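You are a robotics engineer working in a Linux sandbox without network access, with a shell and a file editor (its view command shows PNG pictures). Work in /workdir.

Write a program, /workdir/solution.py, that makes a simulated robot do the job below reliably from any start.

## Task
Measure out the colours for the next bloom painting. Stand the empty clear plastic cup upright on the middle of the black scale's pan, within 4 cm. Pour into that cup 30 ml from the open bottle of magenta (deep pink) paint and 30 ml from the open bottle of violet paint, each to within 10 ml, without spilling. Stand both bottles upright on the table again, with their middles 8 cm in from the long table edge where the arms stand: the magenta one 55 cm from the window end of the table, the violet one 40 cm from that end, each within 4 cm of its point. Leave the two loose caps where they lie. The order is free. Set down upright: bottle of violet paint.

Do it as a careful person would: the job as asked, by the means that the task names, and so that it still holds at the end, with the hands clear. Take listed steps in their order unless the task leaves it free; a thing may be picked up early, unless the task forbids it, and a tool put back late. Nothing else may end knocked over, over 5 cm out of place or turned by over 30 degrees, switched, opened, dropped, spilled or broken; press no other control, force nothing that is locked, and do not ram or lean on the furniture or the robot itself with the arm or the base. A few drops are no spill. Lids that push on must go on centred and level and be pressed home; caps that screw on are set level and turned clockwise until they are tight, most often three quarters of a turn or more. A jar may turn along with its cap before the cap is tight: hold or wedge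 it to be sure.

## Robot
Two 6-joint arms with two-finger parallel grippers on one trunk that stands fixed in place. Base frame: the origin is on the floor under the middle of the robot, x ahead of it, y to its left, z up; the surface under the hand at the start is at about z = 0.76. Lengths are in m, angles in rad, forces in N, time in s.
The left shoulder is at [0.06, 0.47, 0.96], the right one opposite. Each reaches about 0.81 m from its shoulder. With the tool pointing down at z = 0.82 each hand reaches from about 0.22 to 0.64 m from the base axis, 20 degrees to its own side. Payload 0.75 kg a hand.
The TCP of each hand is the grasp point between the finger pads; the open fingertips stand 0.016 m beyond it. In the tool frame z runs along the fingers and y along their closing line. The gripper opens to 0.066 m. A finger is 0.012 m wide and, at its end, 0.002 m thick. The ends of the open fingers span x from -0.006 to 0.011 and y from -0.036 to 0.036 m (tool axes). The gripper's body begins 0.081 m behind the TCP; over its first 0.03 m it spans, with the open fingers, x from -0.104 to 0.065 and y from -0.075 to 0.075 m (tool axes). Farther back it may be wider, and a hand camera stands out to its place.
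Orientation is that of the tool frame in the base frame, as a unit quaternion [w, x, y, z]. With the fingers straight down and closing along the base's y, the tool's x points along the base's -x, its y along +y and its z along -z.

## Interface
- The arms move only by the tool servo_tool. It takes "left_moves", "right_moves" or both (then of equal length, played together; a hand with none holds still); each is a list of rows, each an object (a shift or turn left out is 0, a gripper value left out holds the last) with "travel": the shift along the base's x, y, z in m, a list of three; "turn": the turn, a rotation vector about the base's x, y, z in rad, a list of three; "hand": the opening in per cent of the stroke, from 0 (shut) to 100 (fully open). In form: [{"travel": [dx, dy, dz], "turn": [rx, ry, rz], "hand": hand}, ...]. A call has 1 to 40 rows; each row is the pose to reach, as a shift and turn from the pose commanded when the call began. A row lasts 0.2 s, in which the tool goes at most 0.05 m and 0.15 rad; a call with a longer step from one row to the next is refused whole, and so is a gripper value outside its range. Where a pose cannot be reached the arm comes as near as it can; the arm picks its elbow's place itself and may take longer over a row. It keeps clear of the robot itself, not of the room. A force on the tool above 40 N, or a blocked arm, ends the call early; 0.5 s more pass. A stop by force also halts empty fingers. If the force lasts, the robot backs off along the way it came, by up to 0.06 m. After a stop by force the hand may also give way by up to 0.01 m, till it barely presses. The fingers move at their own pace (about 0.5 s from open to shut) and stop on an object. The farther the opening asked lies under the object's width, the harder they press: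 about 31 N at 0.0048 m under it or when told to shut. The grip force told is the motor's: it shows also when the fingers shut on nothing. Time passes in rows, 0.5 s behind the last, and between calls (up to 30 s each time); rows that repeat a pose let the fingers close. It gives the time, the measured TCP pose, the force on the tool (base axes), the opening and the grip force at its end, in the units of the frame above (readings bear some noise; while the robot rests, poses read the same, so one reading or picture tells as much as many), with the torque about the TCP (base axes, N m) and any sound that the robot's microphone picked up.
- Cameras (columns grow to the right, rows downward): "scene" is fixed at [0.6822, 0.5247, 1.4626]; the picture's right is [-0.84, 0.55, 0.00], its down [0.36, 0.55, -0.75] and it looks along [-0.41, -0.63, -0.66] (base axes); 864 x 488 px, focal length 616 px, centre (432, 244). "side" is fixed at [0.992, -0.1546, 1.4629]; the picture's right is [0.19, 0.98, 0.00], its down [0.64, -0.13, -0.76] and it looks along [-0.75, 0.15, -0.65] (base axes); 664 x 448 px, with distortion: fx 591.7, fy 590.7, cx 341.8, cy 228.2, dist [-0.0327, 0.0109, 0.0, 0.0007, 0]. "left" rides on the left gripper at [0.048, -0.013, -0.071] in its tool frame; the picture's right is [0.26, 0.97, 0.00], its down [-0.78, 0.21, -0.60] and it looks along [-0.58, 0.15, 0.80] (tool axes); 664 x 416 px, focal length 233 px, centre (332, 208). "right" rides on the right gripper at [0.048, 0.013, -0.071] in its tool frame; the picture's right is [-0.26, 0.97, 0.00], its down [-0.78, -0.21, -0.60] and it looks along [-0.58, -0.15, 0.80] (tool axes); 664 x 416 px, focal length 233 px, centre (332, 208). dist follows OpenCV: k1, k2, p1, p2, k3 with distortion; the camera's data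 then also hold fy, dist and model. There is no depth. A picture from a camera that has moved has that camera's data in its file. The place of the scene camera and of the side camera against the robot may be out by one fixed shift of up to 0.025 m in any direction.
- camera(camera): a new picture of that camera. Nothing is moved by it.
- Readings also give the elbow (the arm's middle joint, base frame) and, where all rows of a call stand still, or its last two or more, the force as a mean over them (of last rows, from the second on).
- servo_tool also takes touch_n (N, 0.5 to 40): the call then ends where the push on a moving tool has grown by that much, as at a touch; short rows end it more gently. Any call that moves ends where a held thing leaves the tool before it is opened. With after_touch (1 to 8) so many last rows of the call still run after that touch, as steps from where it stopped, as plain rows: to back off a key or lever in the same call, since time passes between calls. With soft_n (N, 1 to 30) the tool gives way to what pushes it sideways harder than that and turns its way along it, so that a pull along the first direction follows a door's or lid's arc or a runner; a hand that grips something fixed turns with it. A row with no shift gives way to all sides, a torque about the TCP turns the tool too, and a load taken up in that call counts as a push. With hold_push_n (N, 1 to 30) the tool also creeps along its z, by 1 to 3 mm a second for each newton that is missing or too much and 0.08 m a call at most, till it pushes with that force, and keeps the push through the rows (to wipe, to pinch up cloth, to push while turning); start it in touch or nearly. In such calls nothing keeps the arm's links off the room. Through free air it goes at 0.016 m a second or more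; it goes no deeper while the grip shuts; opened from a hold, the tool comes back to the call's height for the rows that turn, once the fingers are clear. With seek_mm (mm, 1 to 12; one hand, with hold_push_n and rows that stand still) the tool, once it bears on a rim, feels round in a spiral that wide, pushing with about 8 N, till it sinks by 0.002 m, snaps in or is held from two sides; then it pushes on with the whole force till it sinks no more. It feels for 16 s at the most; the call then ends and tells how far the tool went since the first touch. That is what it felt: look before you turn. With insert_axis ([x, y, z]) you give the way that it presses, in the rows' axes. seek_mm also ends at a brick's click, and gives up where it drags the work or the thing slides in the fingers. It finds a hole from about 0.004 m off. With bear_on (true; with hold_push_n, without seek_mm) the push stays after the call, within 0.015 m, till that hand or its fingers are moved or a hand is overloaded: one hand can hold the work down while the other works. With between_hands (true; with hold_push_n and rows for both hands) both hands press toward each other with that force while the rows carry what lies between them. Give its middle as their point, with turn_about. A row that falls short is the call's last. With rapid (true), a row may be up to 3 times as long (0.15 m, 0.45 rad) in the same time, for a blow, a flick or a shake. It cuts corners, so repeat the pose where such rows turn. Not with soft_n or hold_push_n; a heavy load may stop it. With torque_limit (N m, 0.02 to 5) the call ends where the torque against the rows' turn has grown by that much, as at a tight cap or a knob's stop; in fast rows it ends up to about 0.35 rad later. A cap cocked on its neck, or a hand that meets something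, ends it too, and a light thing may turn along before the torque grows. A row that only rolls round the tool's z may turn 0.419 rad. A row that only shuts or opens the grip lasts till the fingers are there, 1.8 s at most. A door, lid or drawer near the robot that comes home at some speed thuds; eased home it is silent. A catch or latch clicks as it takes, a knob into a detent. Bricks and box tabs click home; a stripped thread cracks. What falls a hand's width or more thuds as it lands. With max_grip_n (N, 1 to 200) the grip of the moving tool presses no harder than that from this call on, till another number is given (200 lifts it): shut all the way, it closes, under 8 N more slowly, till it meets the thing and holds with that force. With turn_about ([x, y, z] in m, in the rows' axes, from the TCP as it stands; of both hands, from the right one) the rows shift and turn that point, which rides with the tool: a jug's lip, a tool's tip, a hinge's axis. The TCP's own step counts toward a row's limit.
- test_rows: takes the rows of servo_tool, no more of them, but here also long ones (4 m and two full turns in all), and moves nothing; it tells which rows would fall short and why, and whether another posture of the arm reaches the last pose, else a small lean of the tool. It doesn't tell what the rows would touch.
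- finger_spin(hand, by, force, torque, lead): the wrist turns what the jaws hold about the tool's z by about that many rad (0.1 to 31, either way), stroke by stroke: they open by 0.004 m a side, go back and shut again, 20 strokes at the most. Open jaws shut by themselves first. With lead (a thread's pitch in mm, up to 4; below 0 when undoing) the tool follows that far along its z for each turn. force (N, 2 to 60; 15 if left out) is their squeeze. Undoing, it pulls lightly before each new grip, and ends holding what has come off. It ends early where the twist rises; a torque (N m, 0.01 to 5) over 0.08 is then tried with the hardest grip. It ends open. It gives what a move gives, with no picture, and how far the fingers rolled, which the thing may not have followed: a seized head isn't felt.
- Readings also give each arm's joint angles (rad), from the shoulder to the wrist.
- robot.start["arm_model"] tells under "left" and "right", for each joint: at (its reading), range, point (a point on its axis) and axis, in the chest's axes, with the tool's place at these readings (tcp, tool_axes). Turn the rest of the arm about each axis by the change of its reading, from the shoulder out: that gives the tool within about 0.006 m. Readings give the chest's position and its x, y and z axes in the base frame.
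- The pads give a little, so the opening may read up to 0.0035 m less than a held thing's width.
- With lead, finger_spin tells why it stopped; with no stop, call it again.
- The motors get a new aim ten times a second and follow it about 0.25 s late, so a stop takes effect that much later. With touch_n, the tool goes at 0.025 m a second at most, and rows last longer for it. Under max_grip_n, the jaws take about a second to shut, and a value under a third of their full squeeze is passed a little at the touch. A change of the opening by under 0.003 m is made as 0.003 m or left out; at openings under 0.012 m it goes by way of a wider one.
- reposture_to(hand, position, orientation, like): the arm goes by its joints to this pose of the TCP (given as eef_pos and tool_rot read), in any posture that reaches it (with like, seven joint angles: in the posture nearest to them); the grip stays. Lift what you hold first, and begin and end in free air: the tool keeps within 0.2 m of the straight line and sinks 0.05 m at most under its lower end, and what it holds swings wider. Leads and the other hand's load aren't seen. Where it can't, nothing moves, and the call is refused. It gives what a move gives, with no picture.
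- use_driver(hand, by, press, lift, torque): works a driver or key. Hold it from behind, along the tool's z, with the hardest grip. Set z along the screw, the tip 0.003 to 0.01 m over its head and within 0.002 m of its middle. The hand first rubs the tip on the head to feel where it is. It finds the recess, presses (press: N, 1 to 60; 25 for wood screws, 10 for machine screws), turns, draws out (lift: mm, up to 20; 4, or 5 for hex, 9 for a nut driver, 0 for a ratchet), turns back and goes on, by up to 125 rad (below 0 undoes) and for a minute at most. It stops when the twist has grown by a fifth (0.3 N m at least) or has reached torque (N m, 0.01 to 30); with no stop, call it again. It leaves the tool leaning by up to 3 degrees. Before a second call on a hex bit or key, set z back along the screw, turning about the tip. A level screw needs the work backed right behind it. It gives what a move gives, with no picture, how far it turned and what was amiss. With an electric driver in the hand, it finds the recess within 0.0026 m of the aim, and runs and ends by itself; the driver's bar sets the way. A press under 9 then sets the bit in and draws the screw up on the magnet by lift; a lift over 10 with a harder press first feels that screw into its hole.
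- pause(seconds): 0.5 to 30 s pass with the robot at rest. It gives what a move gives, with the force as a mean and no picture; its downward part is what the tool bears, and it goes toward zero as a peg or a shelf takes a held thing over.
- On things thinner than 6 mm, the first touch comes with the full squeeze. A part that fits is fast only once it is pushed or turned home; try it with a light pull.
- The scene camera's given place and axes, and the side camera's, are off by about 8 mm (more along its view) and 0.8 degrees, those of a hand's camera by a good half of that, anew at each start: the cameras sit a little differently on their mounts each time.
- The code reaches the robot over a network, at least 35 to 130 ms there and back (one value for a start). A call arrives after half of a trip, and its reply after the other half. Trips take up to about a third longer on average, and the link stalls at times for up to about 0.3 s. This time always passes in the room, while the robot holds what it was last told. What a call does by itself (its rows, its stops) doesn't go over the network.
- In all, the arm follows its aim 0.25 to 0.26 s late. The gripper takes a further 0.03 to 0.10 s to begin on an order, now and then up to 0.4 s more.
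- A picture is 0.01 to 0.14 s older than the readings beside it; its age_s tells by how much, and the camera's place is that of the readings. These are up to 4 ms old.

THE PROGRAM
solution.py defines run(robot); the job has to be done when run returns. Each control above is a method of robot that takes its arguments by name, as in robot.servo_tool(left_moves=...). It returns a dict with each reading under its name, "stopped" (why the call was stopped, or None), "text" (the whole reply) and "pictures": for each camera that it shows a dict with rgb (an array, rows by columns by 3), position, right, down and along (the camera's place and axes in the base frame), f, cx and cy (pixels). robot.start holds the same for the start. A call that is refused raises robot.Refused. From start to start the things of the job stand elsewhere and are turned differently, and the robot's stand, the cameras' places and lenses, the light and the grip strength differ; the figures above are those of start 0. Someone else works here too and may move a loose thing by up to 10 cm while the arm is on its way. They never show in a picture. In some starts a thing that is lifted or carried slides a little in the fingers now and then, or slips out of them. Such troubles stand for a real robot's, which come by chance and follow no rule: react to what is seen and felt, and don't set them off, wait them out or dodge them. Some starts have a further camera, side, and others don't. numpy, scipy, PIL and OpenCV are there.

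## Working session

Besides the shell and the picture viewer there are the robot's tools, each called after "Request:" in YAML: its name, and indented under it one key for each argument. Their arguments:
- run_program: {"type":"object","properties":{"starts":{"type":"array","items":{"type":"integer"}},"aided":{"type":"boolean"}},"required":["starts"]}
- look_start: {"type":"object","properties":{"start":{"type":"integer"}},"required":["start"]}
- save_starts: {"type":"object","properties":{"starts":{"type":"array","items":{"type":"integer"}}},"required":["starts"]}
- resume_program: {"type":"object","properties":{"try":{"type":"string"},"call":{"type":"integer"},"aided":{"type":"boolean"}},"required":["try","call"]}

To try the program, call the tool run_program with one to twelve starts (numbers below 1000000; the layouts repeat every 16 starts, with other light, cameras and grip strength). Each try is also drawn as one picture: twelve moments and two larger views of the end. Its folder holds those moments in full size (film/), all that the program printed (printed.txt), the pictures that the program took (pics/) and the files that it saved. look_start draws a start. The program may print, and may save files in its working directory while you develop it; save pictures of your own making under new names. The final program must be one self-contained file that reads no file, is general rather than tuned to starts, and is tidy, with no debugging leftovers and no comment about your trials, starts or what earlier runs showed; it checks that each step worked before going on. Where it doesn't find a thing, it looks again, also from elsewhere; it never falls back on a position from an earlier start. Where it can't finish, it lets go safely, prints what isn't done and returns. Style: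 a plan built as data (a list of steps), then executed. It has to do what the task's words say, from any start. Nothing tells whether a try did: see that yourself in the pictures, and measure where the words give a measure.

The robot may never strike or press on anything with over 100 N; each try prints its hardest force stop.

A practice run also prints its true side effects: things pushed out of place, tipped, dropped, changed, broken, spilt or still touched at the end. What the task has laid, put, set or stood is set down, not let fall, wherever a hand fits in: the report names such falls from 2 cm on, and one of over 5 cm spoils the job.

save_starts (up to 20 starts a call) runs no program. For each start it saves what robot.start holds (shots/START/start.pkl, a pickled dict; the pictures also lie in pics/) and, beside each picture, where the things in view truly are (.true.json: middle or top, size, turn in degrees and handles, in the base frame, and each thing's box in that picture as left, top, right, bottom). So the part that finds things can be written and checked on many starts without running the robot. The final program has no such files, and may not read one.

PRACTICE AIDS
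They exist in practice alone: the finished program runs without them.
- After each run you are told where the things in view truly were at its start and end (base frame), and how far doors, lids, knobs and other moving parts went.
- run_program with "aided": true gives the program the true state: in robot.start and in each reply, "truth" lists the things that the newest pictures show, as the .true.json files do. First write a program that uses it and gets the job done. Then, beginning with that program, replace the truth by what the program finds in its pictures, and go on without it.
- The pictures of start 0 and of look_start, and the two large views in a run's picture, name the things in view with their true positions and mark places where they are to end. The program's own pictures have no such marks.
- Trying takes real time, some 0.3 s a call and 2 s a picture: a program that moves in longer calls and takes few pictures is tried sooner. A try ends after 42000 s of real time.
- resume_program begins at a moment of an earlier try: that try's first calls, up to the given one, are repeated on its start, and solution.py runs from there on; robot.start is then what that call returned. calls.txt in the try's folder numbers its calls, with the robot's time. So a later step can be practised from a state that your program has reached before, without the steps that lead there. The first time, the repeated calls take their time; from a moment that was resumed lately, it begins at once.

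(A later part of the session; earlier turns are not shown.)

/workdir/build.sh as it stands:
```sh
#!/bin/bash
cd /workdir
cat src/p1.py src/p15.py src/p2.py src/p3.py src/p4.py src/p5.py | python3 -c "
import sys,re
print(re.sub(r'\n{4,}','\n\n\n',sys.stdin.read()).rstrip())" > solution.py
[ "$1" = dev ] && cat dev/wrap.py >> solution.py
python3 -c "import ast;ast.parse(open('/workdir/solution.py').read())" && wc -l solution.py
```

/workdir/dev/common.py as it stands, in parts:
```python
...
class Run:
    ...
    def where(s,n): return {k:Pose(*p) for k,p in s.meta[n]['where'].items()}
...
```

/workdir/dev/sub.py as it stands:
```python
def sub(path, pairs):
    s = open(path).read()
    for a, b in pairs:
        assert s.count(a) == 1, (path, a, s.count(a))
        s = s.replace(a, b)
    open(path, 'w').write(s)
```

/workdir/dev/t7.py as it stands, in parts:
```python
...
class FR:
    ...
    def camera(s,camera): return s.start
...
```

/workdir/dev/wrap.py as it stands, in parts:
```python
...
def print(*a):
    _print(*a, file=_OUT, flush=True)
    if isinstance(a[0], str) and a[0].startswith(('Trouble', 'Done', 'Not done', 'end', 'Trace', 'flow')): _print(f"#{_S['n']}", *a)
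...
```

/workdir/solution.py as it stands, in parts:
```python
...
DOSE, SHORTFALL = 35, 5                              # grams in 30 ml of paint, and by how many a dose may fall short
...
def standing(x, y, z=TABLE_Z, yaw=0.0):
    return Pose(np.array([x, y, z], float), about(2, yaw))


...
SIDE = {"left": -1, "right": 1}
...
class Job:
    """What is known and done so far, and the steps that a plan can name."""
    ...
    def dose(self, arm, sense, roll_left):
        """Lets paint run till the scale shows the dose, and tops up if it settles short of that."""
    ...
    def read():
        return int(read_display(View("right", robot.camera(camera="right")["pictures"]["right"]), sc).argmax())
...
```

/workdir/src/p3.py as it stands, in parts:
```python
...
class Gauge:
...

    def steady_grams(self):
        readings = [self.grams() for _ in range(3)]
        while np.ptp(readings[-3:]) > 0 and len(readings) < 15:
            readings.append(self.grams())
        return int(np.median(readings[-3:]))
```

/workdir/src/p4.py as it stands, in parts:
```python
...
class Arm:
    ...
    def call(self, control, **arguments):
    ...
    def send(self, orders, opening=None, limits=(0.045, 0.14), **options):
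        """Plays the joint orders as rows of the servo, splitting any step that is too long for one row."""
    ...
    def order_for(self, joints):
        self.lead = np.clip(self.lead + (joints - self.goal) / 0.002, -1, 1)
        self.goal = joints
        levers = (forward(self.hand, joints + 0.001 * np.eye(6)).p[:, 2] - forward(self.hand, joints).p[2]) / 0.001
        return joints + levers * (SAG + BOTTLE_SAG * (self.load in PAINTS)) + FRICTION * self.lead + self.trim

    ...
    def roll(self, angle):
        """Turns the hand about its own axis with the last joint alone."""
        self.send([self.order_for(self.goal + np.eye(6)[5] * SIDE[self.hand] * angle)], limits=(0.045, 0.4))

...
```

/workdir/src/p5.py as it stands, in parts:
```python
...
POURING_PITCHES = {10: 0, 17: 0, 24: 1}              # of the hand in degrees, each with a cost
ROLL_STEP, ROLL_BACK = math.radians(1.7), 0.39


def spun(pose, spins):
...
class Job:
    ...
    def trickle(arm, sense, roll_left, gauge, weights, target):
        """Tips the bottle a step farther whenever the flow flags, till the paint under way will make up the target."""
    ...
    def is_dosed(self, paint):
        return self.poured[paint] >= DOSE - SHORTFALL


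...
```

```bash
cd /workdir && sed -n 420,520p src/p5*.py; cat src/p4.py; cat dev/resume.py dev/wrap.py
```

```text
                    true_axes = now.R @ arm.grasp.R.T
                    return self.dose(arm, sense, abs(self.roll_for(arm.grasp, true_axes, sense, LAST_TILT)))
                self.shift_load(arm, now, wanted)
            raise Trouble("the bottle does not come to rest over the cup")
        finally:
            if holds_load(arm):
                arm.line(poised)

    def check_cup(self):
        if {"scale", "cup"} & set(self.glance()) or not self.in_place("cup"):
            raise Trouble("the cup is not on the middle of the pan")

    def dose(self, arm, sense, roll_left):
        """Lets paint run till the scale shows the dose, and tops up if it settles short of that."""
        paint, gauge = arm.load, Gauge(self.eyes, [self.other(arm).hand] + self.eyes.fixed)
        grams = gauge.steady_grams()
        before = self.weight_before.setdefault(paint, grams)
        for _ in range(3):
            self.poured[paint] = grams - before
            if self.is_dosed(paint) or roll_left < ROLL_BACK:
                break
            try:
                roll_left = self.trickle(arm, sense, roll_left, gauge, [grams], before + DOSE) + ROLL_BACK
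            finally:
                arm.roll(-sense * ROLL_BACK)
            arm.call(self.robot.pause, seconds=2)
            grams = gauge.steady_grams()
        self.poured[paint] = grams - before
        if not self.is_dosed(paint):
            raise Trouble(f"only {self.poured[paint]} g of {paint} came out")

    @staticmethod
    def trickle(arm, sense, roll_left, gauge, weights, target):
        """Tips the bottle a step farther whenever the flow flags, till the paint under way will make up the target."""
        since_step = 0
        while weights[-1] + min(weights[-1] - weights[-5:][0], 5) < target:
            patience = 8 if weights[-1] > weights[0] else 1
            if since_step >= patience and weights[-1] - weights[-patience] < 2:
                if roll_left < 0 or weights[-1] >= target - 3:
                    break
                arm.roll(sense * ROLL_STEP)
                roll_left, since_step = roll_left - ROLL_STEP, 0
            weights.append(gauge.grams())
            since_step += 1
            if weights[-1] < weights[0] - 4 or not holds_load(arm):
                raise Trouble("the cup or the bottle is gone")
        return roll_left

    def is_dosed(self, paint):
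        return self.poured[paint] >= DOSE - SHORTFALL


# ------------------------------------------------------------------ the plan

ROUNDS = 12                                          # of looking, planning and doing


def make_plan(job):
    """The steps that are still to be done."""
    plan = []
    if not job.in_place("cup"):
        plan += [("pick", "cup"), ("place", "cup")]
    for paint in PAINTS:
        if not job.is_dosed(paint):
            plan += [("pick", paint), ("pour", paint), ("place", paint)]
        elif not job.in_place(paint):
            plan += [("pick", paint), ("place", paint)]
    return plan


def run(robot):
    job = Job(robot)
    for _ in range(ROUNDS):
        try:
            job.survey()
            plan = make_plan(job)
            if not plan:
                print("Done:", ", ".join(f"{grams} g of {paint}" for paint, grams in job.poured.items()), "in the cup.")
                return
            for action, name in plan:
                getattr(job, action)(name)
        except Trouble as trouble:
            print(f"Trouble: {trouble}.")
            job.recover()
    job.give_up()
    print("Not done:", ", ".join(f"{action} the {name}" for action, name in make_plan(job)) or "the last check")


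# ----------------------------------------------------------- moving the arms

FRICTION = np.array([0.003, 0.019, 0.0074, 0.003, 0.004, 0.003])    # rad by which a moving joint trails its order
SAG = np.array([0, 0.049, 0.010, 0.044, 0.029, 0])                  # rad for each metre of the hand's lever
BOTTLE_SAG = np.array([0, 0.005, 0.005, 0.018, 0.017, 0])
STRAIGHT_WRIST = 0.3                                 # nearer to straight than this, the servo cannot steer the wrist


def between(a, b, shares):
    shares = np.asarray(shares)[:, None]
    return Pose(a.p + shares * (b.p - a.p), turn(shares * turn_vector(b.R @ a.R.T)) @ a.R)


def distance_and_angle(a, b):
    return np.linalg.norm(b.p - a.p, axis=-1), np.linalg.norm(turn_vector(b.R @ np.swapaxes(a.R, -1, -2)), axis=-1)


class Arm:
    """One arm, steered by its joint angles with allowance for their friction and sag."""

    def __init__(self, robot, hand, readings):
        self.robot, self.hand, self.readings = robot, hand, readings
        self.order = self.goal = self.joints
        self.lead, self.trim = np.zeros(6), np.zeros(6)
        self.in_step = False                         # whether order is what the robot itself holds as commanded
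        self.load = None                             # the name of the thing held
        self.grasp = self.first_grasp = None         # its pose in the tool's frame: now, and when it was taken

    @property
    def joints(self):
        return joints_of(self.readings, self.hand)

    @property
    def pose(self):
        return tool_pose(self.readings, self.hand)

    @property
    def opening(self):
        return self.readings[self.hand + "_opening"]

    def spheres(self):
        return whole_arm_spheres(self.hand, self.joints, self.opening)

    def call(self, control, **arguments):
        try:
            reply = control(**arguments)
        except self.robot.Refused as refusal:
            raise Trouble(f"the {self.hand} arm refused a move: {refusal}")
        self.readings.update(reply)
        if reply["stopped"] or "out of reach" in reply["text"]:
            self.order = self.goal = self.joints
            self.in_step = False
            raise Trouble(f"the {self.hand} arm stopped short: {reply['stopped'] or 'out of reach'}")

    def send(self, orders, opening=None, limits=(0.045, 0.14), **options):
        """Plays the joint orders as rows of the servo, splitting any step that is too long for one row."""
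        steps = [self.order]
        for order in orders:
            distance, angle = distance_and_angle(forward(self.hand, steps[-1]), forward(self.hand, order))
            steps += list(np.linspace(steps[-1], order, int(max(distance / limits[0], angle / limits[1])) + 2)[1:])
        for first in range(1, len(steps), 40):
            base, poses = forward(self.hand, self.order), forward(self.hand, np.array(steps[first:first + 40]))
            rows = [{"travel": (p - base.p).tolist(), "turn": turn_vector(R @ base.R.T).tolist()}
                    for p, R in zip(*poses)]
            if opening is not None:
                rows[0]["hand"] = opening
            self.order = steps[first:first + 40][-1]
            self.call(self.robot.servo_tool, **{self.hand + "_moves": rows}, **options)

    def order_for(self, joints):
        self.lead = np.clip(self.lead + (joints - self.goal) / 0.002, -1, 1)
        self.goal = joints
        levers = (forward(self.hand, joints + 0.001 * np.eye(6)).p[:, 2] - forward(self.hand, joints).p[2]) / 0.001
        return joints + levers * (SAG + BOTTLE_SAG * (self.load in PAINTS)) + FRICTION * self.lead + self.trim

    def follow(self, path, pace=1.0, opening=None):
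        """Eases along a path of joint angles from where the arm is; pace 1 is 0.04 m or 0.12 rad a row at most."""
        if not np.isfinite(path).all() or np.abs(np.diff(path, axis=0)).max() > 1:
            raise Trouble(f"the {self.hand} arm cannot follow the way")
        distance, angle = distance_and_angle(forward(self.hand, path[:-1]), forward(self.hand, path[1:]))
        lengths = np.max([distance / 0.04, angle / 0.12, np.abs(np.diff(path, axis=0)).max(1) / 0.2], axis=0) / pace
        run = np.concatenate([[0], np.cumsum(lengths + 1e-9)])
        count = int(run[-1]) + 4
        at = np.cumsum(np.minimum(np.minimum(np.arange(1, count + 1), np.arange(count, 0, -1)), 4))
        self.goal = path[0]
        rows = np.column_stack([np.interp(at / at[-1] * run[-1], run, joint) for joint in path.T])
        self.send([self.order_for(joints) for joints in rows], opening)
        self.trim = np.clip(self.trim + 0.4 * (self.goal - self.joints) * (np.abs(self.lead) > 0.99), -0.025, 0.025)

    def swing(self, target, opening=None):
        """Takes the empty hand to the target angles along a straight line of the joints."""
        if not self.in_step:
            self.reposture(self.joints)
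        start = self.joints
        if start[4] * target[4] < 0:
            bends = np.sign(start[4]) * STRAIGHT_WRIST * np.array([1, -1])
            shares = np.clip((bends - start[4]) / (target[4] - start[4]), 0, 1)
            before, after = start + shares[:, None] * (target - start)
            self.follow(np.linspace(start, before, 20), opening=opening)
            self.reposture(after)
        self.follow(np.linspace(self.joints, target, 20), opening=opening)

    def reposture(self, joints):
        self.order = self.order_for(joints)
        pose = forward(self.hand, self.order)
        quaternion = np.roll(Rotation.from_matrix(pose.R).as_quat(), 1)
        self.call(self.robot.reposture_to, hand=self.hand, position=pose.p.tolist(), orientation=quaternion.tolist(),
                  like=np.insert(self.order, 2, 0).tolist())
        self.in_step = True

    def line(self, target, pace=0.4):
        self.follow(backward(self.hand, between(self.pose, target, np.linspace(0, 1, 20)), self.joints[4]), pace)

    def reach(self, target, pace=0.4):
        """Goes straight to the target and makes good what friction leaves over."""
        for _ in range(3):
            self.line(target, pace)
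            distance, angle = distance_and_angle(self.pose, target)
            if distance < 0.005 and angle < 0.035:
                break

    def roll(self, angle):
        """Turns the hand about its own axis with the last joint alone."""
        self.send([self.order_for(self.goal + np.eye(6)[5] * SIDE[self.hand] * angle)], limits=(0.045, 0.4))

    def grip(self, opening, force=200):
        self.send([self.order] * 3, opening, max_grip_n=force)

    def touch_down(self, height):
        """Lowers the load, which hangs about that high, till the arm stays behind its goal because the load bears."""
        self.line(shifted(self.pose, -UP * max(height - 0.012, 0.004)), 0.25)
        start, lags = forward(self.hand, self.goal), []
        for depth in np.arange(0, 0.06, 0.004):
            goal = backward(self.hand, shifted(start, -UP * depth), self.joints[4])
            if depth:
                self.send([self.order_for(goal)])
            lags.append(self.pose.p[2] - forward(self.hand, goal).p[2])
            if lags[-1] > min(min(lags), 0.003) + 0.007:
                return
        raise Trouble(f"the {self.load} found nothing to stand on")


# ------------------------------------------------------------------ planning

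LOW_THINGS, CLUTTER = 0.02, 0.055                    # heights over the table: scale and caps, tools that lie about
BETWEEN_ARMS = 0.025                                 # further room, as neither arm is quite where it is read
CUP_SPHERES = np.array([[0, 0, 0.028, 0.034], [0, 0, 0.052, 0.038]])
BOTTLE_SPHERES = np.array([[0, 0, 0.024, 0.029], [0, 0, 0.06, 0.027], [0, 0, 0.098, 0.028], [0, 0, 0.135, 0.017]])
LOAD_SPHERES = {"cup": CUP_SPHERES, **dict.fromkeys(PAINTS, BOTTLE_SPHERES)}
Room = namedtuple("Room", "floor wall posts spheres")


def gaps(room, spheres):
    """How far each sphere stays from everything in the room."""
    x, y, z, radius = np.moveaxis(spheres, -1, 0)
    beside = np.hypot(x[..., None] - room.posts[:, 0], y[..., None] - room.posts[:, 1]) - room.posts[:, 2]
    posts = np.hypot(np.maximum(beside, 0), np.maximum(z[..., None] - room.posts[:, 3], 0)).min(-1)
    others = np.linalg.norm(spheres[..., None, :3] - room.spheres[:, :3], axis=-1) - room.spheres[:, 3]
    others = others.min(-1, initial=1.0) - BETWEEN_ARMS
    platform = np.hypot(np.maximum(x - PLATFORM_FRONT, 0), np.maximum(z - PLATFORM_TOP, 0))
    return np.min([z - room.floor, y - room.wall, posts, others, platform], axis=0) - radius


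def margins(hand, joints, room, opening, load=None, may_straighten=False):
    """How much is to spare in each respect at each posture: 1 is plenty and 0 is nothing."""
    spheres = arm_spheres(hand, joints, opening)
    if load is not None:
        spheres = np.concatenate([spheres, moved_spheres(forward(hand, joints), load)], axis=-2)
    bend = np.abs(joints[..., 4:5])
    parts = [(gaps(room, spheres) - 0.005) / 0.035, np.minimum(joints - JOINT_LOW, JOINT_HIGH - joints) / 0.3 - 0.2,
             (joints[..., 2:3] - 0.55) / 0.4, (1.85 - bend) / 0.3, (bend - STRAIGHT_WRIST) / 0.3 + 2 * may_straighten]
    return np.nan_to_num(np.concatenate(parts, axis=-1), nan=-9)


def strain(spare):
    """How awkward each posture is; 100 and more where it cannot be taken."""
    return (np.clip(1 - spare, 0, None) ** 2).sum(-1) + 100 * (spare.min(-1) < 0)


def is_free(hand, joints, room, opening, load=None):
    """Whether a posture can be taken without touching anything, however near to the table it comes."""
    return margins(hand, joints, room._replace(floor=TABLE_Z), opening, load).min() > -0.15


def easiest_way(ways, spare_of):
    """Of paths of joint angles that share their ends, the one that is short and has most to spare."""
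    best, least = None, math.inf
    for way in ways:
        steps = np.linalg.norm(np.diff(way, axis=0) * [1.5, 1.5, 1.2, 0.5, 0.7, 0.4], axis=1)
        if steps.max() < 0.5 and steps.sum() < least:
            spare = spare_of(way)
            cost = (steps * (1 + strain(np.maximum(spare, 0))[1:])).sum()
            if cost < least and (spare >= np.minimum(np.minimum(spare[0], spare[-1]) - 0.1, 0)).all():
                best, least = way, cost
    return best


def swing_way(arm, target, room):
    """A way for the empty hand: straight lines of the joints, by one point between."""
    start, random = arm.joints, np.random.default_rng(0)
    detours = random.normal(size=(200, 6)) * np.linspace(0, 0.7, 200)[:, None] * [0.6, 0.6, 0.6, 1, 1, 1]
    middles = [q for q in (start + target) / 2 + detours if abs(q[4]) > STRAIGHT_WRIST + 0.1]
    middles += [start + share * (target - start) for share in (0.02, 0.98)]
    ways = [np.vstack([np.linspace(start, q, 20), np.linspace(q, target, 20)[1:]]) for q in middles[::-1]]
    way = easiest_way(ways, lambda way: margins(arm.hand, way, room, FULL_OPENING, may_straighten=True))
    if way is None:
        raise Trouble(f"there is no free way for the {arm.hand} hand")
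    return [target] if np.abs(way[19] - np.linspace(start, target, 51)).max(1).min() < 0.08 else [way[19], target]


def carry_way(arm, target, room):
    """A way for the loaded hand: straight lines of the tool by one pose between, with the load never tipped far."""
    start, random, shares = arm.pose, np.random.default_rng(0), np.linspace(0, 1, 20)
    halfway = between(start, target, [0.5])
    ways = []
    for spread in np.linspace(0, 1, 200):
        x, y, z, yaw = random.normal(size=4) * spread * [0.09, 0.09, 0.09, 0.7]
        middle = Pose(halfway.p[0] + [x, y, abs(z)], about(2, yaw) @ halfway.R[0])
        legs = Pose(*map(np.concatenate, zip(between(start, middle, shares), between(middle, target, shares[1:]))))
        uprightness = (legs.R @ arm.grasp.R)[:, 2, 2]
        if uprightness.min() > min(uprightness[0], uprightness[-1]) - 0.02:
            ways.append(backward(arm.hand, legs, arm.joints[4]))
    load = moved_spheres(arm.grasp, LOAD_SPHERES[arm.load])
    way = easiest_way(ways, lambda way: margins(arm.hand, way, room, arm.opening, load))
    if way is None or not is_free(arm.hand, way[-1], room, arm.opening, load):
        raise Trouble(f"there is no free way to carry the {arm.load}")
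    return way


def pointing(yaw, pitch):
    """The tool's axes when it points that way, pitched down, with the fingers side by side."""
    return about(2, yaw) @ about(1, pitch) @ WRIST_TO_TOOL
# python3 dev/resume.py RUN:START CALL 'first action code'  -> dev build that goes on from that call
exec(open('/workdir/dev/common.py').read())
import re,subprocess
r=Run(sys.argv[1]); N=int(sys.argv[2]); ms=[n for n in sorted(r.meta) if n<=N]; m=r.meta[ms[-1]]
L=lambda p:None if p is None else [np.asarray(p[0]).tolist(),np.asarray(p[1]).tolist()]
st=dict(where={k:L(p) for k,p in m['where'].items()},held={h:(a,L(g)) for h,(a,g) in m['held'].items()},trued={},cit={})
for n in ms:
    c=r.file[n].split('_')[-1][:-4]; q=r.meta[n]
    if c in SIDE: st['cit'][c]=L(chain(inverse(Pose(*q['tool'])),Pose(*q['pose'])))
    else: st['trued'][c]=L(q['pose'])
c=re.search(r'corner \(array\(\[(.*?)\]\), (.*?)\)',open(r.dir+'/dev.txt').read()); st['corner']=L(standing(*eval(c[1]),math.radians(float(c[2]))))
subprocess.run(['/workdir/build.sh','dev'])
open('/workdir/solution.py','a').write(f'''
_ST = {st!r}
_P = lambda p: p and Pose(np.array(p[0]), np.array(p[1]))
_init, _survey = Job.__init__, Job.survey
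def _restore(job, robot):
    start = dict(robot.pause(seconds=0.5)); start['pictures'] = {{}}
    for c in [*_ST['trued'], *SIDE]: start['pictures'].update(robot.camera(camera=c)['pictures'])
    robot.start = start; _init(job, robot); e = job.eyes
    e.where.update({{k: _P(p) for k, p in _ST['where'].items()}}); e.trued = {{k: _P(p) for k, p in _ST['trued'].items()}}; e.corner = _P(_ST['corner'])
    for h, a in job.arms.items():
        a.load, a.grasp = _ST['held'][h][0], _P(_ST['held'][h][1]); a.first_grasp = a.grasp
        e.mount[h] = chain(inverse(a.pose), View(h, start['pictures'][h]).pose); e.mount_errors[h] = [_P(_ST['cit'][h]).p - e.mount[h].p] * 8
        if a.load: job.taken_from[a.load] = e.where[a.load]
def _first(job):
    Job.survey = _survey; left, right = job.arms['left'], job.arms['right']
    {sys.argv[3]}
    job.survey()
Job.__init__, Job.survey = _restore, _first
''')


# ======================= DEV ONLY =======================
import pickle, time as _time, traceback
np.set_printoptions(suppress=True, linewidth=200, precision=3)
_OUT = open('dev.txt', 'w'); _print = print
def print(*a):
    _print(*a, file=_OUT, flush=True)
    if isinstance(a[0], str) and a[0].startswith(('Trouble', 'Done', 'Not done', 'end', 'Trace', 'flow')): _print(f"#{_S['n']}", *a)
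_N = {'cup': 'mixing cup', 'scale': 'paint scale', 'violet': 'bottle of violet paint', 'magenta': 'bottle of magenta paint'}
_TRUTH, _LOG, _S = {}, [], {'t': 0, 'n': 0}
def _true(name):
    t = _TRUTH.get(_N.get(name))
    return None if t is None else t
def _centre(name, pose):
    return placed(pose, [0, 0, {'cup': CUP_HEIGHT, 'scale': 0.018}.get(name, BOTTLE_HEIGHT) / 2])
def _err(name, pose):
    t = _true(name)
    if t is None: return f'{name} {_centre(name, pose).round(3)} t{math.degrees(tilt_of(pose)):.0f}'
    return f"{name} err{((_centre(name, pose) - t['centre']) * 1e3).round().astype(int)} t{math.degrees(tilt_of(pose)):.0f}/{t.get('tilt')}"
class _Robot:
    def __init__(s, r):
        s.r, s.start, s.Refused = r, r.start, r.Refused
        for t in r.start.get('truth', []): _TRUTH[t['name']] = t
    def __getattr__(s, k):
        f = getattr(s.r, k)
        def g(**a):
            _S['n'] += 1
            c0 = _time.process_time(); reply = f(**a)
            for t in reply.get('truth') or []: _TRUTH[t['name']] = t
            _S['t'] = reply.get('time_s', _S['t'])
            _LOG.append((_S['n'], k, c0, {x: y for x, y in a.items() if 'moves' not in x}, {x: y for x, y in reply.items() if x not in ('pictures', 'text')}))
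            if reply.get('stopped') or 'out of reach' in reply['text']: print('   !!', _S['n'], k, reply['text'][:300])
            return reply
        return g
def _hook(cls, name, after=None, before=None):
    f = getattr(cls, name)
    def g(*a, **k):
        if before: before(*a, **k)
        r = f(*a, **k)
        if after: after(r, *a, **k)
        return r
    setattr(cls, name, g)
for _m in ('survey', 'pick', 'place', 'pour'):
    _hook(Job, _m, before=lambda j, n=None, _m=_m: print(f"#{_S['n']} t={_S['t']:.0f} {_m} {n}"))
_hook(Eyes, 'locate', lambda r, e, names, views, *a, **k: print(f"  #{_S['n']} loc", '; '.join(_err(n, e.where[n]) for n in names if n not in r and n != 'edge'), 'UNSEEN ' + str(r) if r else ''))
_hook(Eyes, 'measure_table', lambda r, e, v: print('  corner', e.corner and (e.corner.p.round(3), round(math.degrees(math.atan2(e.corner.R[1, 0], e.corner.R[0, 0])), 1))))
_hook(Eyes, 'seen_ahead', lambda r, e, a, n, x: print(f"  #{_S['n']} ahead", a.hand, n, r and ((r.p * 1e3).round().astype(int), _err(n, chain(a.pose, r)))))
_bf = between_fingers
def between_fingers(v, n, g, play):
    sc, p = _bf(v, n, g, play); d = chain(p, inverse(g)); t = _true(n) or {}
    print(f"  #{_S['n']} fingers {n} {sc:.2f}", (d.p * 1e3).round().astype(int), round(math.degrees(turn_vector(d.R)[1])), 'open', v.opening, t.get('foot_top_z'), t.get('tilt'))
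    return sc, p
_tr = Job.trickle
def _trickle(arm, sense, tilt, gauge, weights, target):
    t0 = _S['t']; roll = arm.roll
    def r(a): roll(a); marks.append((len(weights), round(math.degrees(tilt - ROLL_STEP * (len(marks) + 1)))))
    marks = []; arm.roll = r
    try: return _tr(arm, sense, tilt, gauge, weights, target)
    finally:
        del arm.roll; k = next((i for i, w in enumerate(weights) if w > weights[0]), len(weights) - 1); m = dict(marks)
        print('  weights', gauge.camera, ' '.join((f'[{m[i]}]' if i in m else '') + str(w) for i, w in enumerate(weights) if i >= k - 1))
Job.trickle = staticmethod(_trickle)
_rd = read_display
def read_display(v, s):
    m = _rd(v, s); _LOG.append((_S['n'], 'ocr', int(m.argmax()), float(m.max()), float(np.sort(m)[-2]))); return m
_hook(Gauge, 'steady_grams', lambda r, g: print(f"  #{_S['n']} steady", r, _LOG[-1][3:]))
_hook(Arm, 'follow', lambda r, a, path, *x, **k: _LOG.append((_S['n'], 'follow', a.hand, a.load, a.goal.copy(), a.order.copy(), a.joints, a.lead.copy(), a.trim.copy())))
_hook(Arm, 'reach', lambda r, a, t, *x, **k: print(f"  #{_S['n']} reach miss", ((a.pose.p - t.p) * 1e3).round().astype(int), round(math.degrees(distance_and_angle(a.pose, t)[1]), 1)))
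_hook(Arm, 'touch_down', lambda r, a, h: print(f"  #{_S['n']} touched", round(h, 3), _true(a.load) and (_true(a.load)['foot_top_z'], _true(a.load)['tilt'])))
_hook(Eyes, 'view', lambda v, e, c: _LOG.append((_S['n'], 'view', c, dict(pose=tuple(v.pose), tool=v.tool and tuple(v.tool), blockers=v.blockers, covers=v.covers, where={k: tuple(p) for k, p in e.where.items()}, held={h: (a.load, a.grasp and tuple(a.grasp)) for h, a in e.arms.items()}))))
_run = run
def run(robot):
    try:
        _run(_Robot(robot))
    except Exception:
        print('Trace ' + traceback.format_exc()[-500:])
    print(f"end #{_S['n']} t={_S['t']:.0f} cpu={_time.process_time():.0f}")
    pickle.dump(_LOG, open('log.pkl', 'wb'))
```

```bash
cd /workdir && ./build.sh && md5sum solution.py dev/solution_027.py; ls runs | tail -20; cat runs/027_start212/printed.txt
```

```text
1547 solution.py
2e9f37d51e1f0183391c551f26ddbb48  solution.py
2e9f37d51e1f0183391c551f26ddbb48  dev/solution_027.py
025_start127
025_start128
025_start129
025_start130
025_start131
026_start214
027_start208
027_start209
027_start210
027_start211
027_start212
027_start213
027_start215
027_start218
027_start220
027_start221
027_start222
027_start223
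028_start212
029_start212
Trouble: only 0 g of magenta came out.
Trouble: only 0 g of magenta came out.
Trouble: only 0 g of magenta came out.
Trouble: only 0 g of magenta came out.
Done: 35 g of violet, 35 g of magenta in the cup.
```

```bash
cd /workdir; ls runs/029_start212 runs/028_start212; ls dev | tr '\n' ' '; for f in runs/029_start212/*.py; do tail -40 $f; done; cat runs/029_start212/printed.txt | head -30; sed -n 270,300p runs/027_start212/calls.txt | cut -c1-160
```

```text
runs/028_start212:
calls.txt
film
film.png
pics
printed.txt
solution.py

runs/029_start212:
calls.txt
film
film.png
pics
printed.txt
solution.py
ahead.pkl ahead_v0.pkl ahead_v1.pkl ahead_v2.pkl ahead_v3.pkl ahead_v4.pkl aheadcup.pkl an1.py an3.py an4.py an5.py an6.py an7.py arm0.py common.py e1.py e2.py e3.py ev.py fault.py kin.py lib0.py lint.py m1.png m2.png m3.png mont.py resume.py show.py slide0.pkl slide1.pkl solution_027.py sub.py summ.py t1.py t10.py t11.py t12.py t13.py t14.py t15.py t16.py t17.py t18.py t19.py t2.py t20.py t21.py t22.py t23.py t24.py t25.py t26.py t27.py t27c.py t28.py t29.py t3.py t30.py t31.py t32.py t33.py t34.py t4.py t5.py t6.py t7.py t8.py t9.py wrap.py     return plan


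def run(robot):
    job = Job(robot)
    for _ in range(ROUNDS):
        try:
            job.survey()
            plan = make_plan(job)
            if not plan:
                print("Done:", ", ".join(f"{grams} g of {paint}" for paint, grams in job.poured.items()), "in the cup.")
                return
            for action, name in plan:
                getattr(job, action)(name)
        except Trouble as trouble:
            print(f"Trouble: {trouble}.")
            job.recover()
    job.give_up()
    print("Not done:", ", ".join(f"{action} the {name}" for action, name in make_plan(job)) or "the last check")


def run(robot):
    views = [View("right", robot.camera(camera="right")["pictures"]["right"]) for _ in range(25)]
    S = standing(0.315, 0.07); fr = doubt(0.03, 0.015, 3, 10); best = 0; v = views[-1]
    for s in track(v, "scale", S, 0.045, fr):
        p = fit(v, "scale", s.pose, fr).pose
        for q in (p, fit(v, "scale", p, doubt(.02, .02, 3, 3), parts=SHAPES["scale"][1:]).pose):
            m = read_display(v, q)
            if m.max() > best: best, sc = m.max(), q
    print("first", [int(read_display(v, sc).argmax()) for v in views])
    def read():
        return int(read_display(View("right", robot.camera(camera="right")["pictures"]["right"]), sc).argmax())
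    z = tool_pose(robot.start, "left").R[:, 2]
    for rep in range(2):
        robot.servo_tool(left_moves=[{"turn": (-z * 0.39).tolist()}]); robot.pause(seconds=2)
        out = []
        for k in range(13):
            robot.servo_tool(left_moves=[{"turn": (z * 0.03).tolist()}])
            g = read(); out.append(g if g == 42 else [g] + [read() for _ in range(20)])
        print(out)
first [76, 77, 77, 78, 78, 78, 78, 73, 59, 49, 45, 44, 43, 42, 45, 50, 51, 48, 45, 43, 43, 42, 42, 42, 42]
[42, 42, 42, [74, 77, 78, 78, 67, 53, 47, 44, 58, 67, 57, 50, 46, 44, 43, 42, 42, 42, 42, 42, 42], 42, 42, 42, 42, 42, [68, 73, 76, 77, 77, 78, 78, 78, 78, 59, 49, 45, 44, 43, 42, 47, 50, 50, 46, 44, 43], 42, 42, 42]
[42, 42, 42, [74, 76, 77, 78, 78, 73, 56, 48, 45, 43, 43, 61, 70, 47, 44, 43, 42, 42, 42, 42, 42], 42, 42, 42, 42, 42, [76, 77, 78, 78, 78, 78, 74, 62, 52, 46, 44, 43, 42, 42, 42, 42, 42, 42, 42, 42, 42], 42, 42, 42]
270 174.8 s camera
271 174.9 s camera
272 177.1 s servo_tool
273 177.1 s camera
274 177.3 s camera
275 177.4 s camera
276 177.5 s camera
277 178.4 s camera
278 178.6 s camera
279 178.6 s camera
280 178.7 s camera
281 178.8 s camera
282 179.6 s servo_tool
283 179.7 s camera
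284 180.5 s servo_tool
285 180.6 s camera
286 181.4 s servo_tool
287 181.4 s camera
288 182.2 s servo_tool
289 182.3 s camera
290 183.1 s servo_tool
291 183.2 s camera
292 183.9 s servo_tool
293 186.5 s pause
294 186.6 s camera
295 186.7 s camera
296 186.8 s camera
297 186.9 s camera
298 187.7 s servo_tool
299 187.7 s camera
300 188.5 s servo_tool
```

```bash
cd /workdir && python3 - <<'E'
import re
L=[l.split() for l in open('runs/027_start212/calls.txt') if re.match(r'\d',l)]
s=''
prev=None
out=[]
for n,t,_,k,*r in L:
    if int(n)<270: continue
    out.append({'camera':'c','servo_tool':'S','pause':f' P({n},{t})\n'}.get(k,'R'))
print(''.join(out))
E
cat dev/t34.py
```

```text
ccScccccccccScScScScScS P(293,186.5)
ccccScScScScScScScS P(313,196.5)
ccccScScScScScScS P(331,205.4)
cccS P(336,208.9)
ScccSSccccSccccSSSSSSS P(359,232.9)
SRSccccccccSRScScScScScSccccScSccccSScccccccccccScScScScScS P(419,285.8)
ccccScScScScScScScS P(439,295.9)
ccccScScScScScScScS P(459,305.8)
cccS P(464,309.1)
SSSS P(469,318.6)
ScccSccccSccccSSSSSSSSSRSccccccccSRScScScScScSccccScSccccScccccccccScScScScScS P(548,388.5)
ccccScScScScS P(562,395.8)
ccccScScScScScScS P(580,404.8)
cccS P(585,408.5)
 P(586,409.5)
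ScccSSccccSccccSSSSSSSSSRSccccccccSRScScScScScSccccScSccccSScccccccccScScScScScS P(667,486.1)
ccccScScScScScScS P(685,494.9)
ccccScScScScScScScS P(705,504.7)
cccS P(710,508.2)
 P(711,509.2)
ScccSSccccSccccSSSSSSSSSRSccccccccSRScScScScScSccccScSccccScccccccccScccSccccSccccScccccScccSccccccccScccccSccccccccScccccSccccccccScSccccccccccSccccccccSccccSccccccccSccccccccSccSccccccSccccccccccccccccccccccccccccccccScccccccccccccccccccccccScccccccccccccccccccccccccccccS P(986,611.9)
cccScccSSccccSccccSSSSSSSSSRScccc
# OCR every still-camera sequence of a run that has no log
exec(open('/workdir/dev/common.py').read())
D=glob.glob('/workdir/runs/%03d_start%s'%(int(sys.argv[1].split(':')[0]),sys.argv[1].split(':')[1]))[0]+'/pics/'
S=standing(float(sys.argv[2]),float(sys.argv[3]))
fs=sorted((int(os.path.basename(f).split('_')[0]),f.split('_')[-1][:-4],f) for f in glob.glob(D+'*.png'))
runs=[]; 
for x in fs:
    if runs and runs[-1][-1][1]==x[1] and x[0]-runs[-1][-1][0]<=3: runs[-1].append(x)
    else: runs.append([x])
fr=doubt(0.03,0.015,3,10)
for r in runs:
    if len(r)<14: continue
    v=View(r[3][1],pic(r[3][2])); best=0
    for s in track(v,'scale',S,0.045,fr):
        p=fit(v,'scale',s.pose,fr).pose
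        for q in (p,fit(v,'scale',p,doubt(.02,.02,3,3),parts=SHAPES['scale'][1:]).pose):
            m=read_display(v,q)
            if m.max()>best: best,sc=m.max(),q
    if best<.8: print(r[0][:2],'unread'); continue
    out=[]; last=r[0][0]
    for n,c,f in r:
        m=read_display(View(c,pic(f)),sc); out.append({0:'',1:'',2:'/',3:f' ||{n}: '}[n-last]+str(m.argmax())+('?' if m.max()<.88 else '')); last=n
    print(r[0][:2],r[-1][0],' '.join(out))
```

```bash
cd /workdir && cat dev/sub.py && python3 - <<'E'
exec(open('dev/sub.py').read())
sub('src/p3.py',[('''    def steady_grams(self):
        readings = [self.grams() for _ in range(3)]
        while np.ptp(readings[-3:]) > 0 and len(readings) < 15:
            readings.append(self.grams())
        return int(np.median(readings[-3:]))''','''    def steady_grams(self):
        """The weight once it has stood for longer than a jolt to the scale lasts."""
        readings = []
        while len(readings) < 3 or (np.ptp(readings[-3:]) > 0 and len(readings) < 11):
            self.eyes.robot.pause(seconds=0.5)
            readings.append(self.grams())
        return int(np.median(readings[-5:]))''')])
sub('src/p4.py',[('''    def roll(self, angle):
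        """Turns the hand about its own axis with the last joint alone."""
        self.send([self.order_for(self.goal + np.eye(6)[5] * SIDE[self.hand] * angle)], limits=(0.045, 0.4))''','''    def roll(self, angle, per_row=0.4):
        """Turns the hand about its own axis with the last joint alone."""
        self.send([self.order_for(self.goal + np.eye(6)[5] * SIDE[self.hand] * angle)], limits=(0.045, per_row))''')])
sub('src/p5.py',[('''        """Lets paint run till the scale shows the dose, and tops up if it settles short of that."""
''','''        """Lets paint run till the scale shows the dose; if it settles short of that, goes on where it left off."""
'''),('''        for _ in range(3):
            self.poured[paint] = grams - before
            if self.is_dosed(paint) or roll_left < ROLL_BACK:
                break
            try:
                roll_left = self.trickle(arm, sense, roll_left, gauge, [grams], before + DOSE) + ROLL_BACK
            finally:
                arm.roll(-sense * ROLL_BACK)
            arm.call(self.robot.pause, seconds=2)
            grams = gauge.steady_grams()
        self.poured[paint] = grams - before
''','''        self.poured[paint] = grams - before
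        for topping_up in range(TOP_UPS + 1):
            if self.is_dosed(paint) or roll_left < 0:
                break
            try:
                if topping_up:
                    arm.roll(sense * (ROLL_BACK - ROLL_STEP), per_row=0.06)
                    roll_left += ROLL_STEP
                roll_left = self.trickle(arm, sense, roll_left, gauge, [grams], before + DOSE)
            finally:
                arm.roll(-sense * ROLL_BACK)
            grams = gauge.steady_grams()
            self.poured[paint] = grams - before
'''),('''ROLL_STEP, ROLL_BACK = math.radians(1.7), 0.39
''','''ROLL_STEP, ROLL_BACK = math.radians(1.7), 0.39
TOP_UPS = 12                                         # how often one pour may be taken up again
''')])
E
./build.sh dev; awk 'length>120' src/*
```

```text
def sub(path, pairs):
    s = open(path).read()
    for a, b in pairs:
        assert s.count(a) == 1, (path, a, s.count(a))
        s = s.replace(a, b)
    open(path, 'w').write(s)
1631 solution.py
```

```bash
cd /workdir && cat >> solution.py <<'E'

def _run(robot):
    start = dict(robot.pause(seconds=0.5)); start['pictures'] = {}
    for c in ['scene', *SIDE]: start['pictures'].update(robot.camera(camera=c)['pictures'])
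    robot.start = start; job = Job(robot)
    job.where['scale'] = standing(0.315, 0.07)
    a = job.arms['left']; a.load = 'magenta'
    a.order = a.order_for(a.joints)
    try: job.dose(a, 1, math.radians(42))
    except Trouble as t: print('Trouble', t)
    print('Done', job.poured)
E
```

```text
(no output)
```

Request:
resume_program:
  try: "027_start212"
  call: 281

```text
start 212: the program ran to its end; ended at 282 s after 165 calls; force stops 0; side effects: magenta bottle tipped; magenta bottle is still touched; picture: runs/030_start212/film.png
truly, at the start (base frame, m): mixing cup middle [0.438, 0.212, 0.796], turned 96.0 degrees; paint scale pan top [0.333, 0.07, 0.778], turned -90.0 degrees; bottle of magenta paint middle [0.352, 0.333, 0.834], turned -67.0 degrees; front of the table top [0.34, -0.17, 0.76], turned -90.0 degrees; bottle of violet paint middle [0.367, -0.23, 0.834], turned 59.0 degrees; paint scale middle [0.315, 0.07, 0.769], turned -90.0 degrees; paint scale tare button middle [0.229, 0.015, 0.779], slid to -0.0 (shut 0.0, open 0.002); spirit level middle [0.44, -0.31, 0.786], turned -90.0 degrees; lid middle [0.3, 0.4, 0.769], turned -90.0 degrees; lid middle [0.3, -0.35, 0.769], turned -90.0 degrees; sponge middle [0.61, -0.21, 0.776]
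truly, at the end (base frame, m): mixing cup middle [0.341, 0.068, 0.814], turned 76.0 degrees; paint scale pan top [0.333, 0.07, 0.778], turned -90.0 degrees; bottle of magenta paint middle [0.373, -0.006, 0.918], turned -116.0 degrees; front of the table top [0.34, -0.17, 0.76], turned -90.0 degrees; bottle of violet paint middle [0.28, -0.233, 0.834], turned 65.0 degrees; paint scale middle [0.315, 0.07, 0.769], turned -90.0 degrees; paint scale tare button middle [0.229, 0.015, 0.779], slid to -0.0 (shut 0.0, open 0.002); spirit level middle [0.44, -0.31, 0.786], turned -90.0 degrees; sponge middle [0.61, -0.21, 0.776]; lid middle [0.3, -0.35, 0.769], turned -90.0 degrees; dial middle [0.73, -0.18, 0.808], turned to 0.0 degrees (shut 0.0, open 355.0); timer middle [0.73, -0.18, 0.777], turned -90.0 degrees; lid middle [0.3, 0.4, 0.769], turned -90.0 degrees
truly, parts that move: paint scale tare button slides from 0 (shut) to 2 (open) mm: -0 at the start, -0 to -0 on the way, -0 at the end; dial turns from 0 (shut) to 355 (open) degrees: 0 at the start, 0 to 0 on the way, 0 at the end
#165 Trouble only 0 g of magenta came out
#165 Done {'violet': 0, 'magenta': 0}
#165 end #165 t=282 cpu=3
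```

```bash
cd /workdir && ls runs | tail -3 && cat runs/030_start212/dev.txt | cut -c1-260
```

```text
028_start212
029_start212
030_start212
  #11 steady 42 (0.9698079824447632, 0.9174920320510864)
  weights right [35]42 [34]77
  #31 steady 42 (0.9653685092926025, 0.9135178327560425)
  weights right 42 78
  #40 steady 42 (0.9657105207443237, 0.9136401414871216)
  weights right 42 78
  #51 steady 42 (0.9633181095123291, 0.9109290838241577)
  weights right 42 78
  #60 steady 42 (0.9607803225517273, 0.9114595651626587)
  weights right 42 78
  #71 steady 42 (0.9608083963394165, 0.9125981330871582)
  weights right 42 78
  #82 steady 42 (0.9651395082473755, 0.912063717842102)
  weights right 42 78
  #91 steady 42 (0.9610216617584229, 0.9120014309883118)
  weights right 42 78
  #100 steady 42 (0.9564699530601501, 0.9179268479347229)
  weights right 42 50 46 43 43 42 [45]42 [44]42 [42]42 [40]42 [39]42 [37]74
  #125 steady 42 (0.9631842374801636, 0.9176887273788452)
  weights right 42 78
  #136 steady 42 (0.9647113084793091, 0.9165717363357544)
  weights right 42 78
  #147 steady 42 (0.962241530418396, 0.9144281148910522)
  weights right 42 78
  #156 steady 42 (0.963334858417511, 0.9164630174636841)
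  weights right 42 78
  #165 steady 42 (0.9608076214790344, 0.9175502061843872)
Trouble only 0 g of magenta came out
Done {'violet': 0, 'magenta': 0}
end #165 t=282 cpu=3
```

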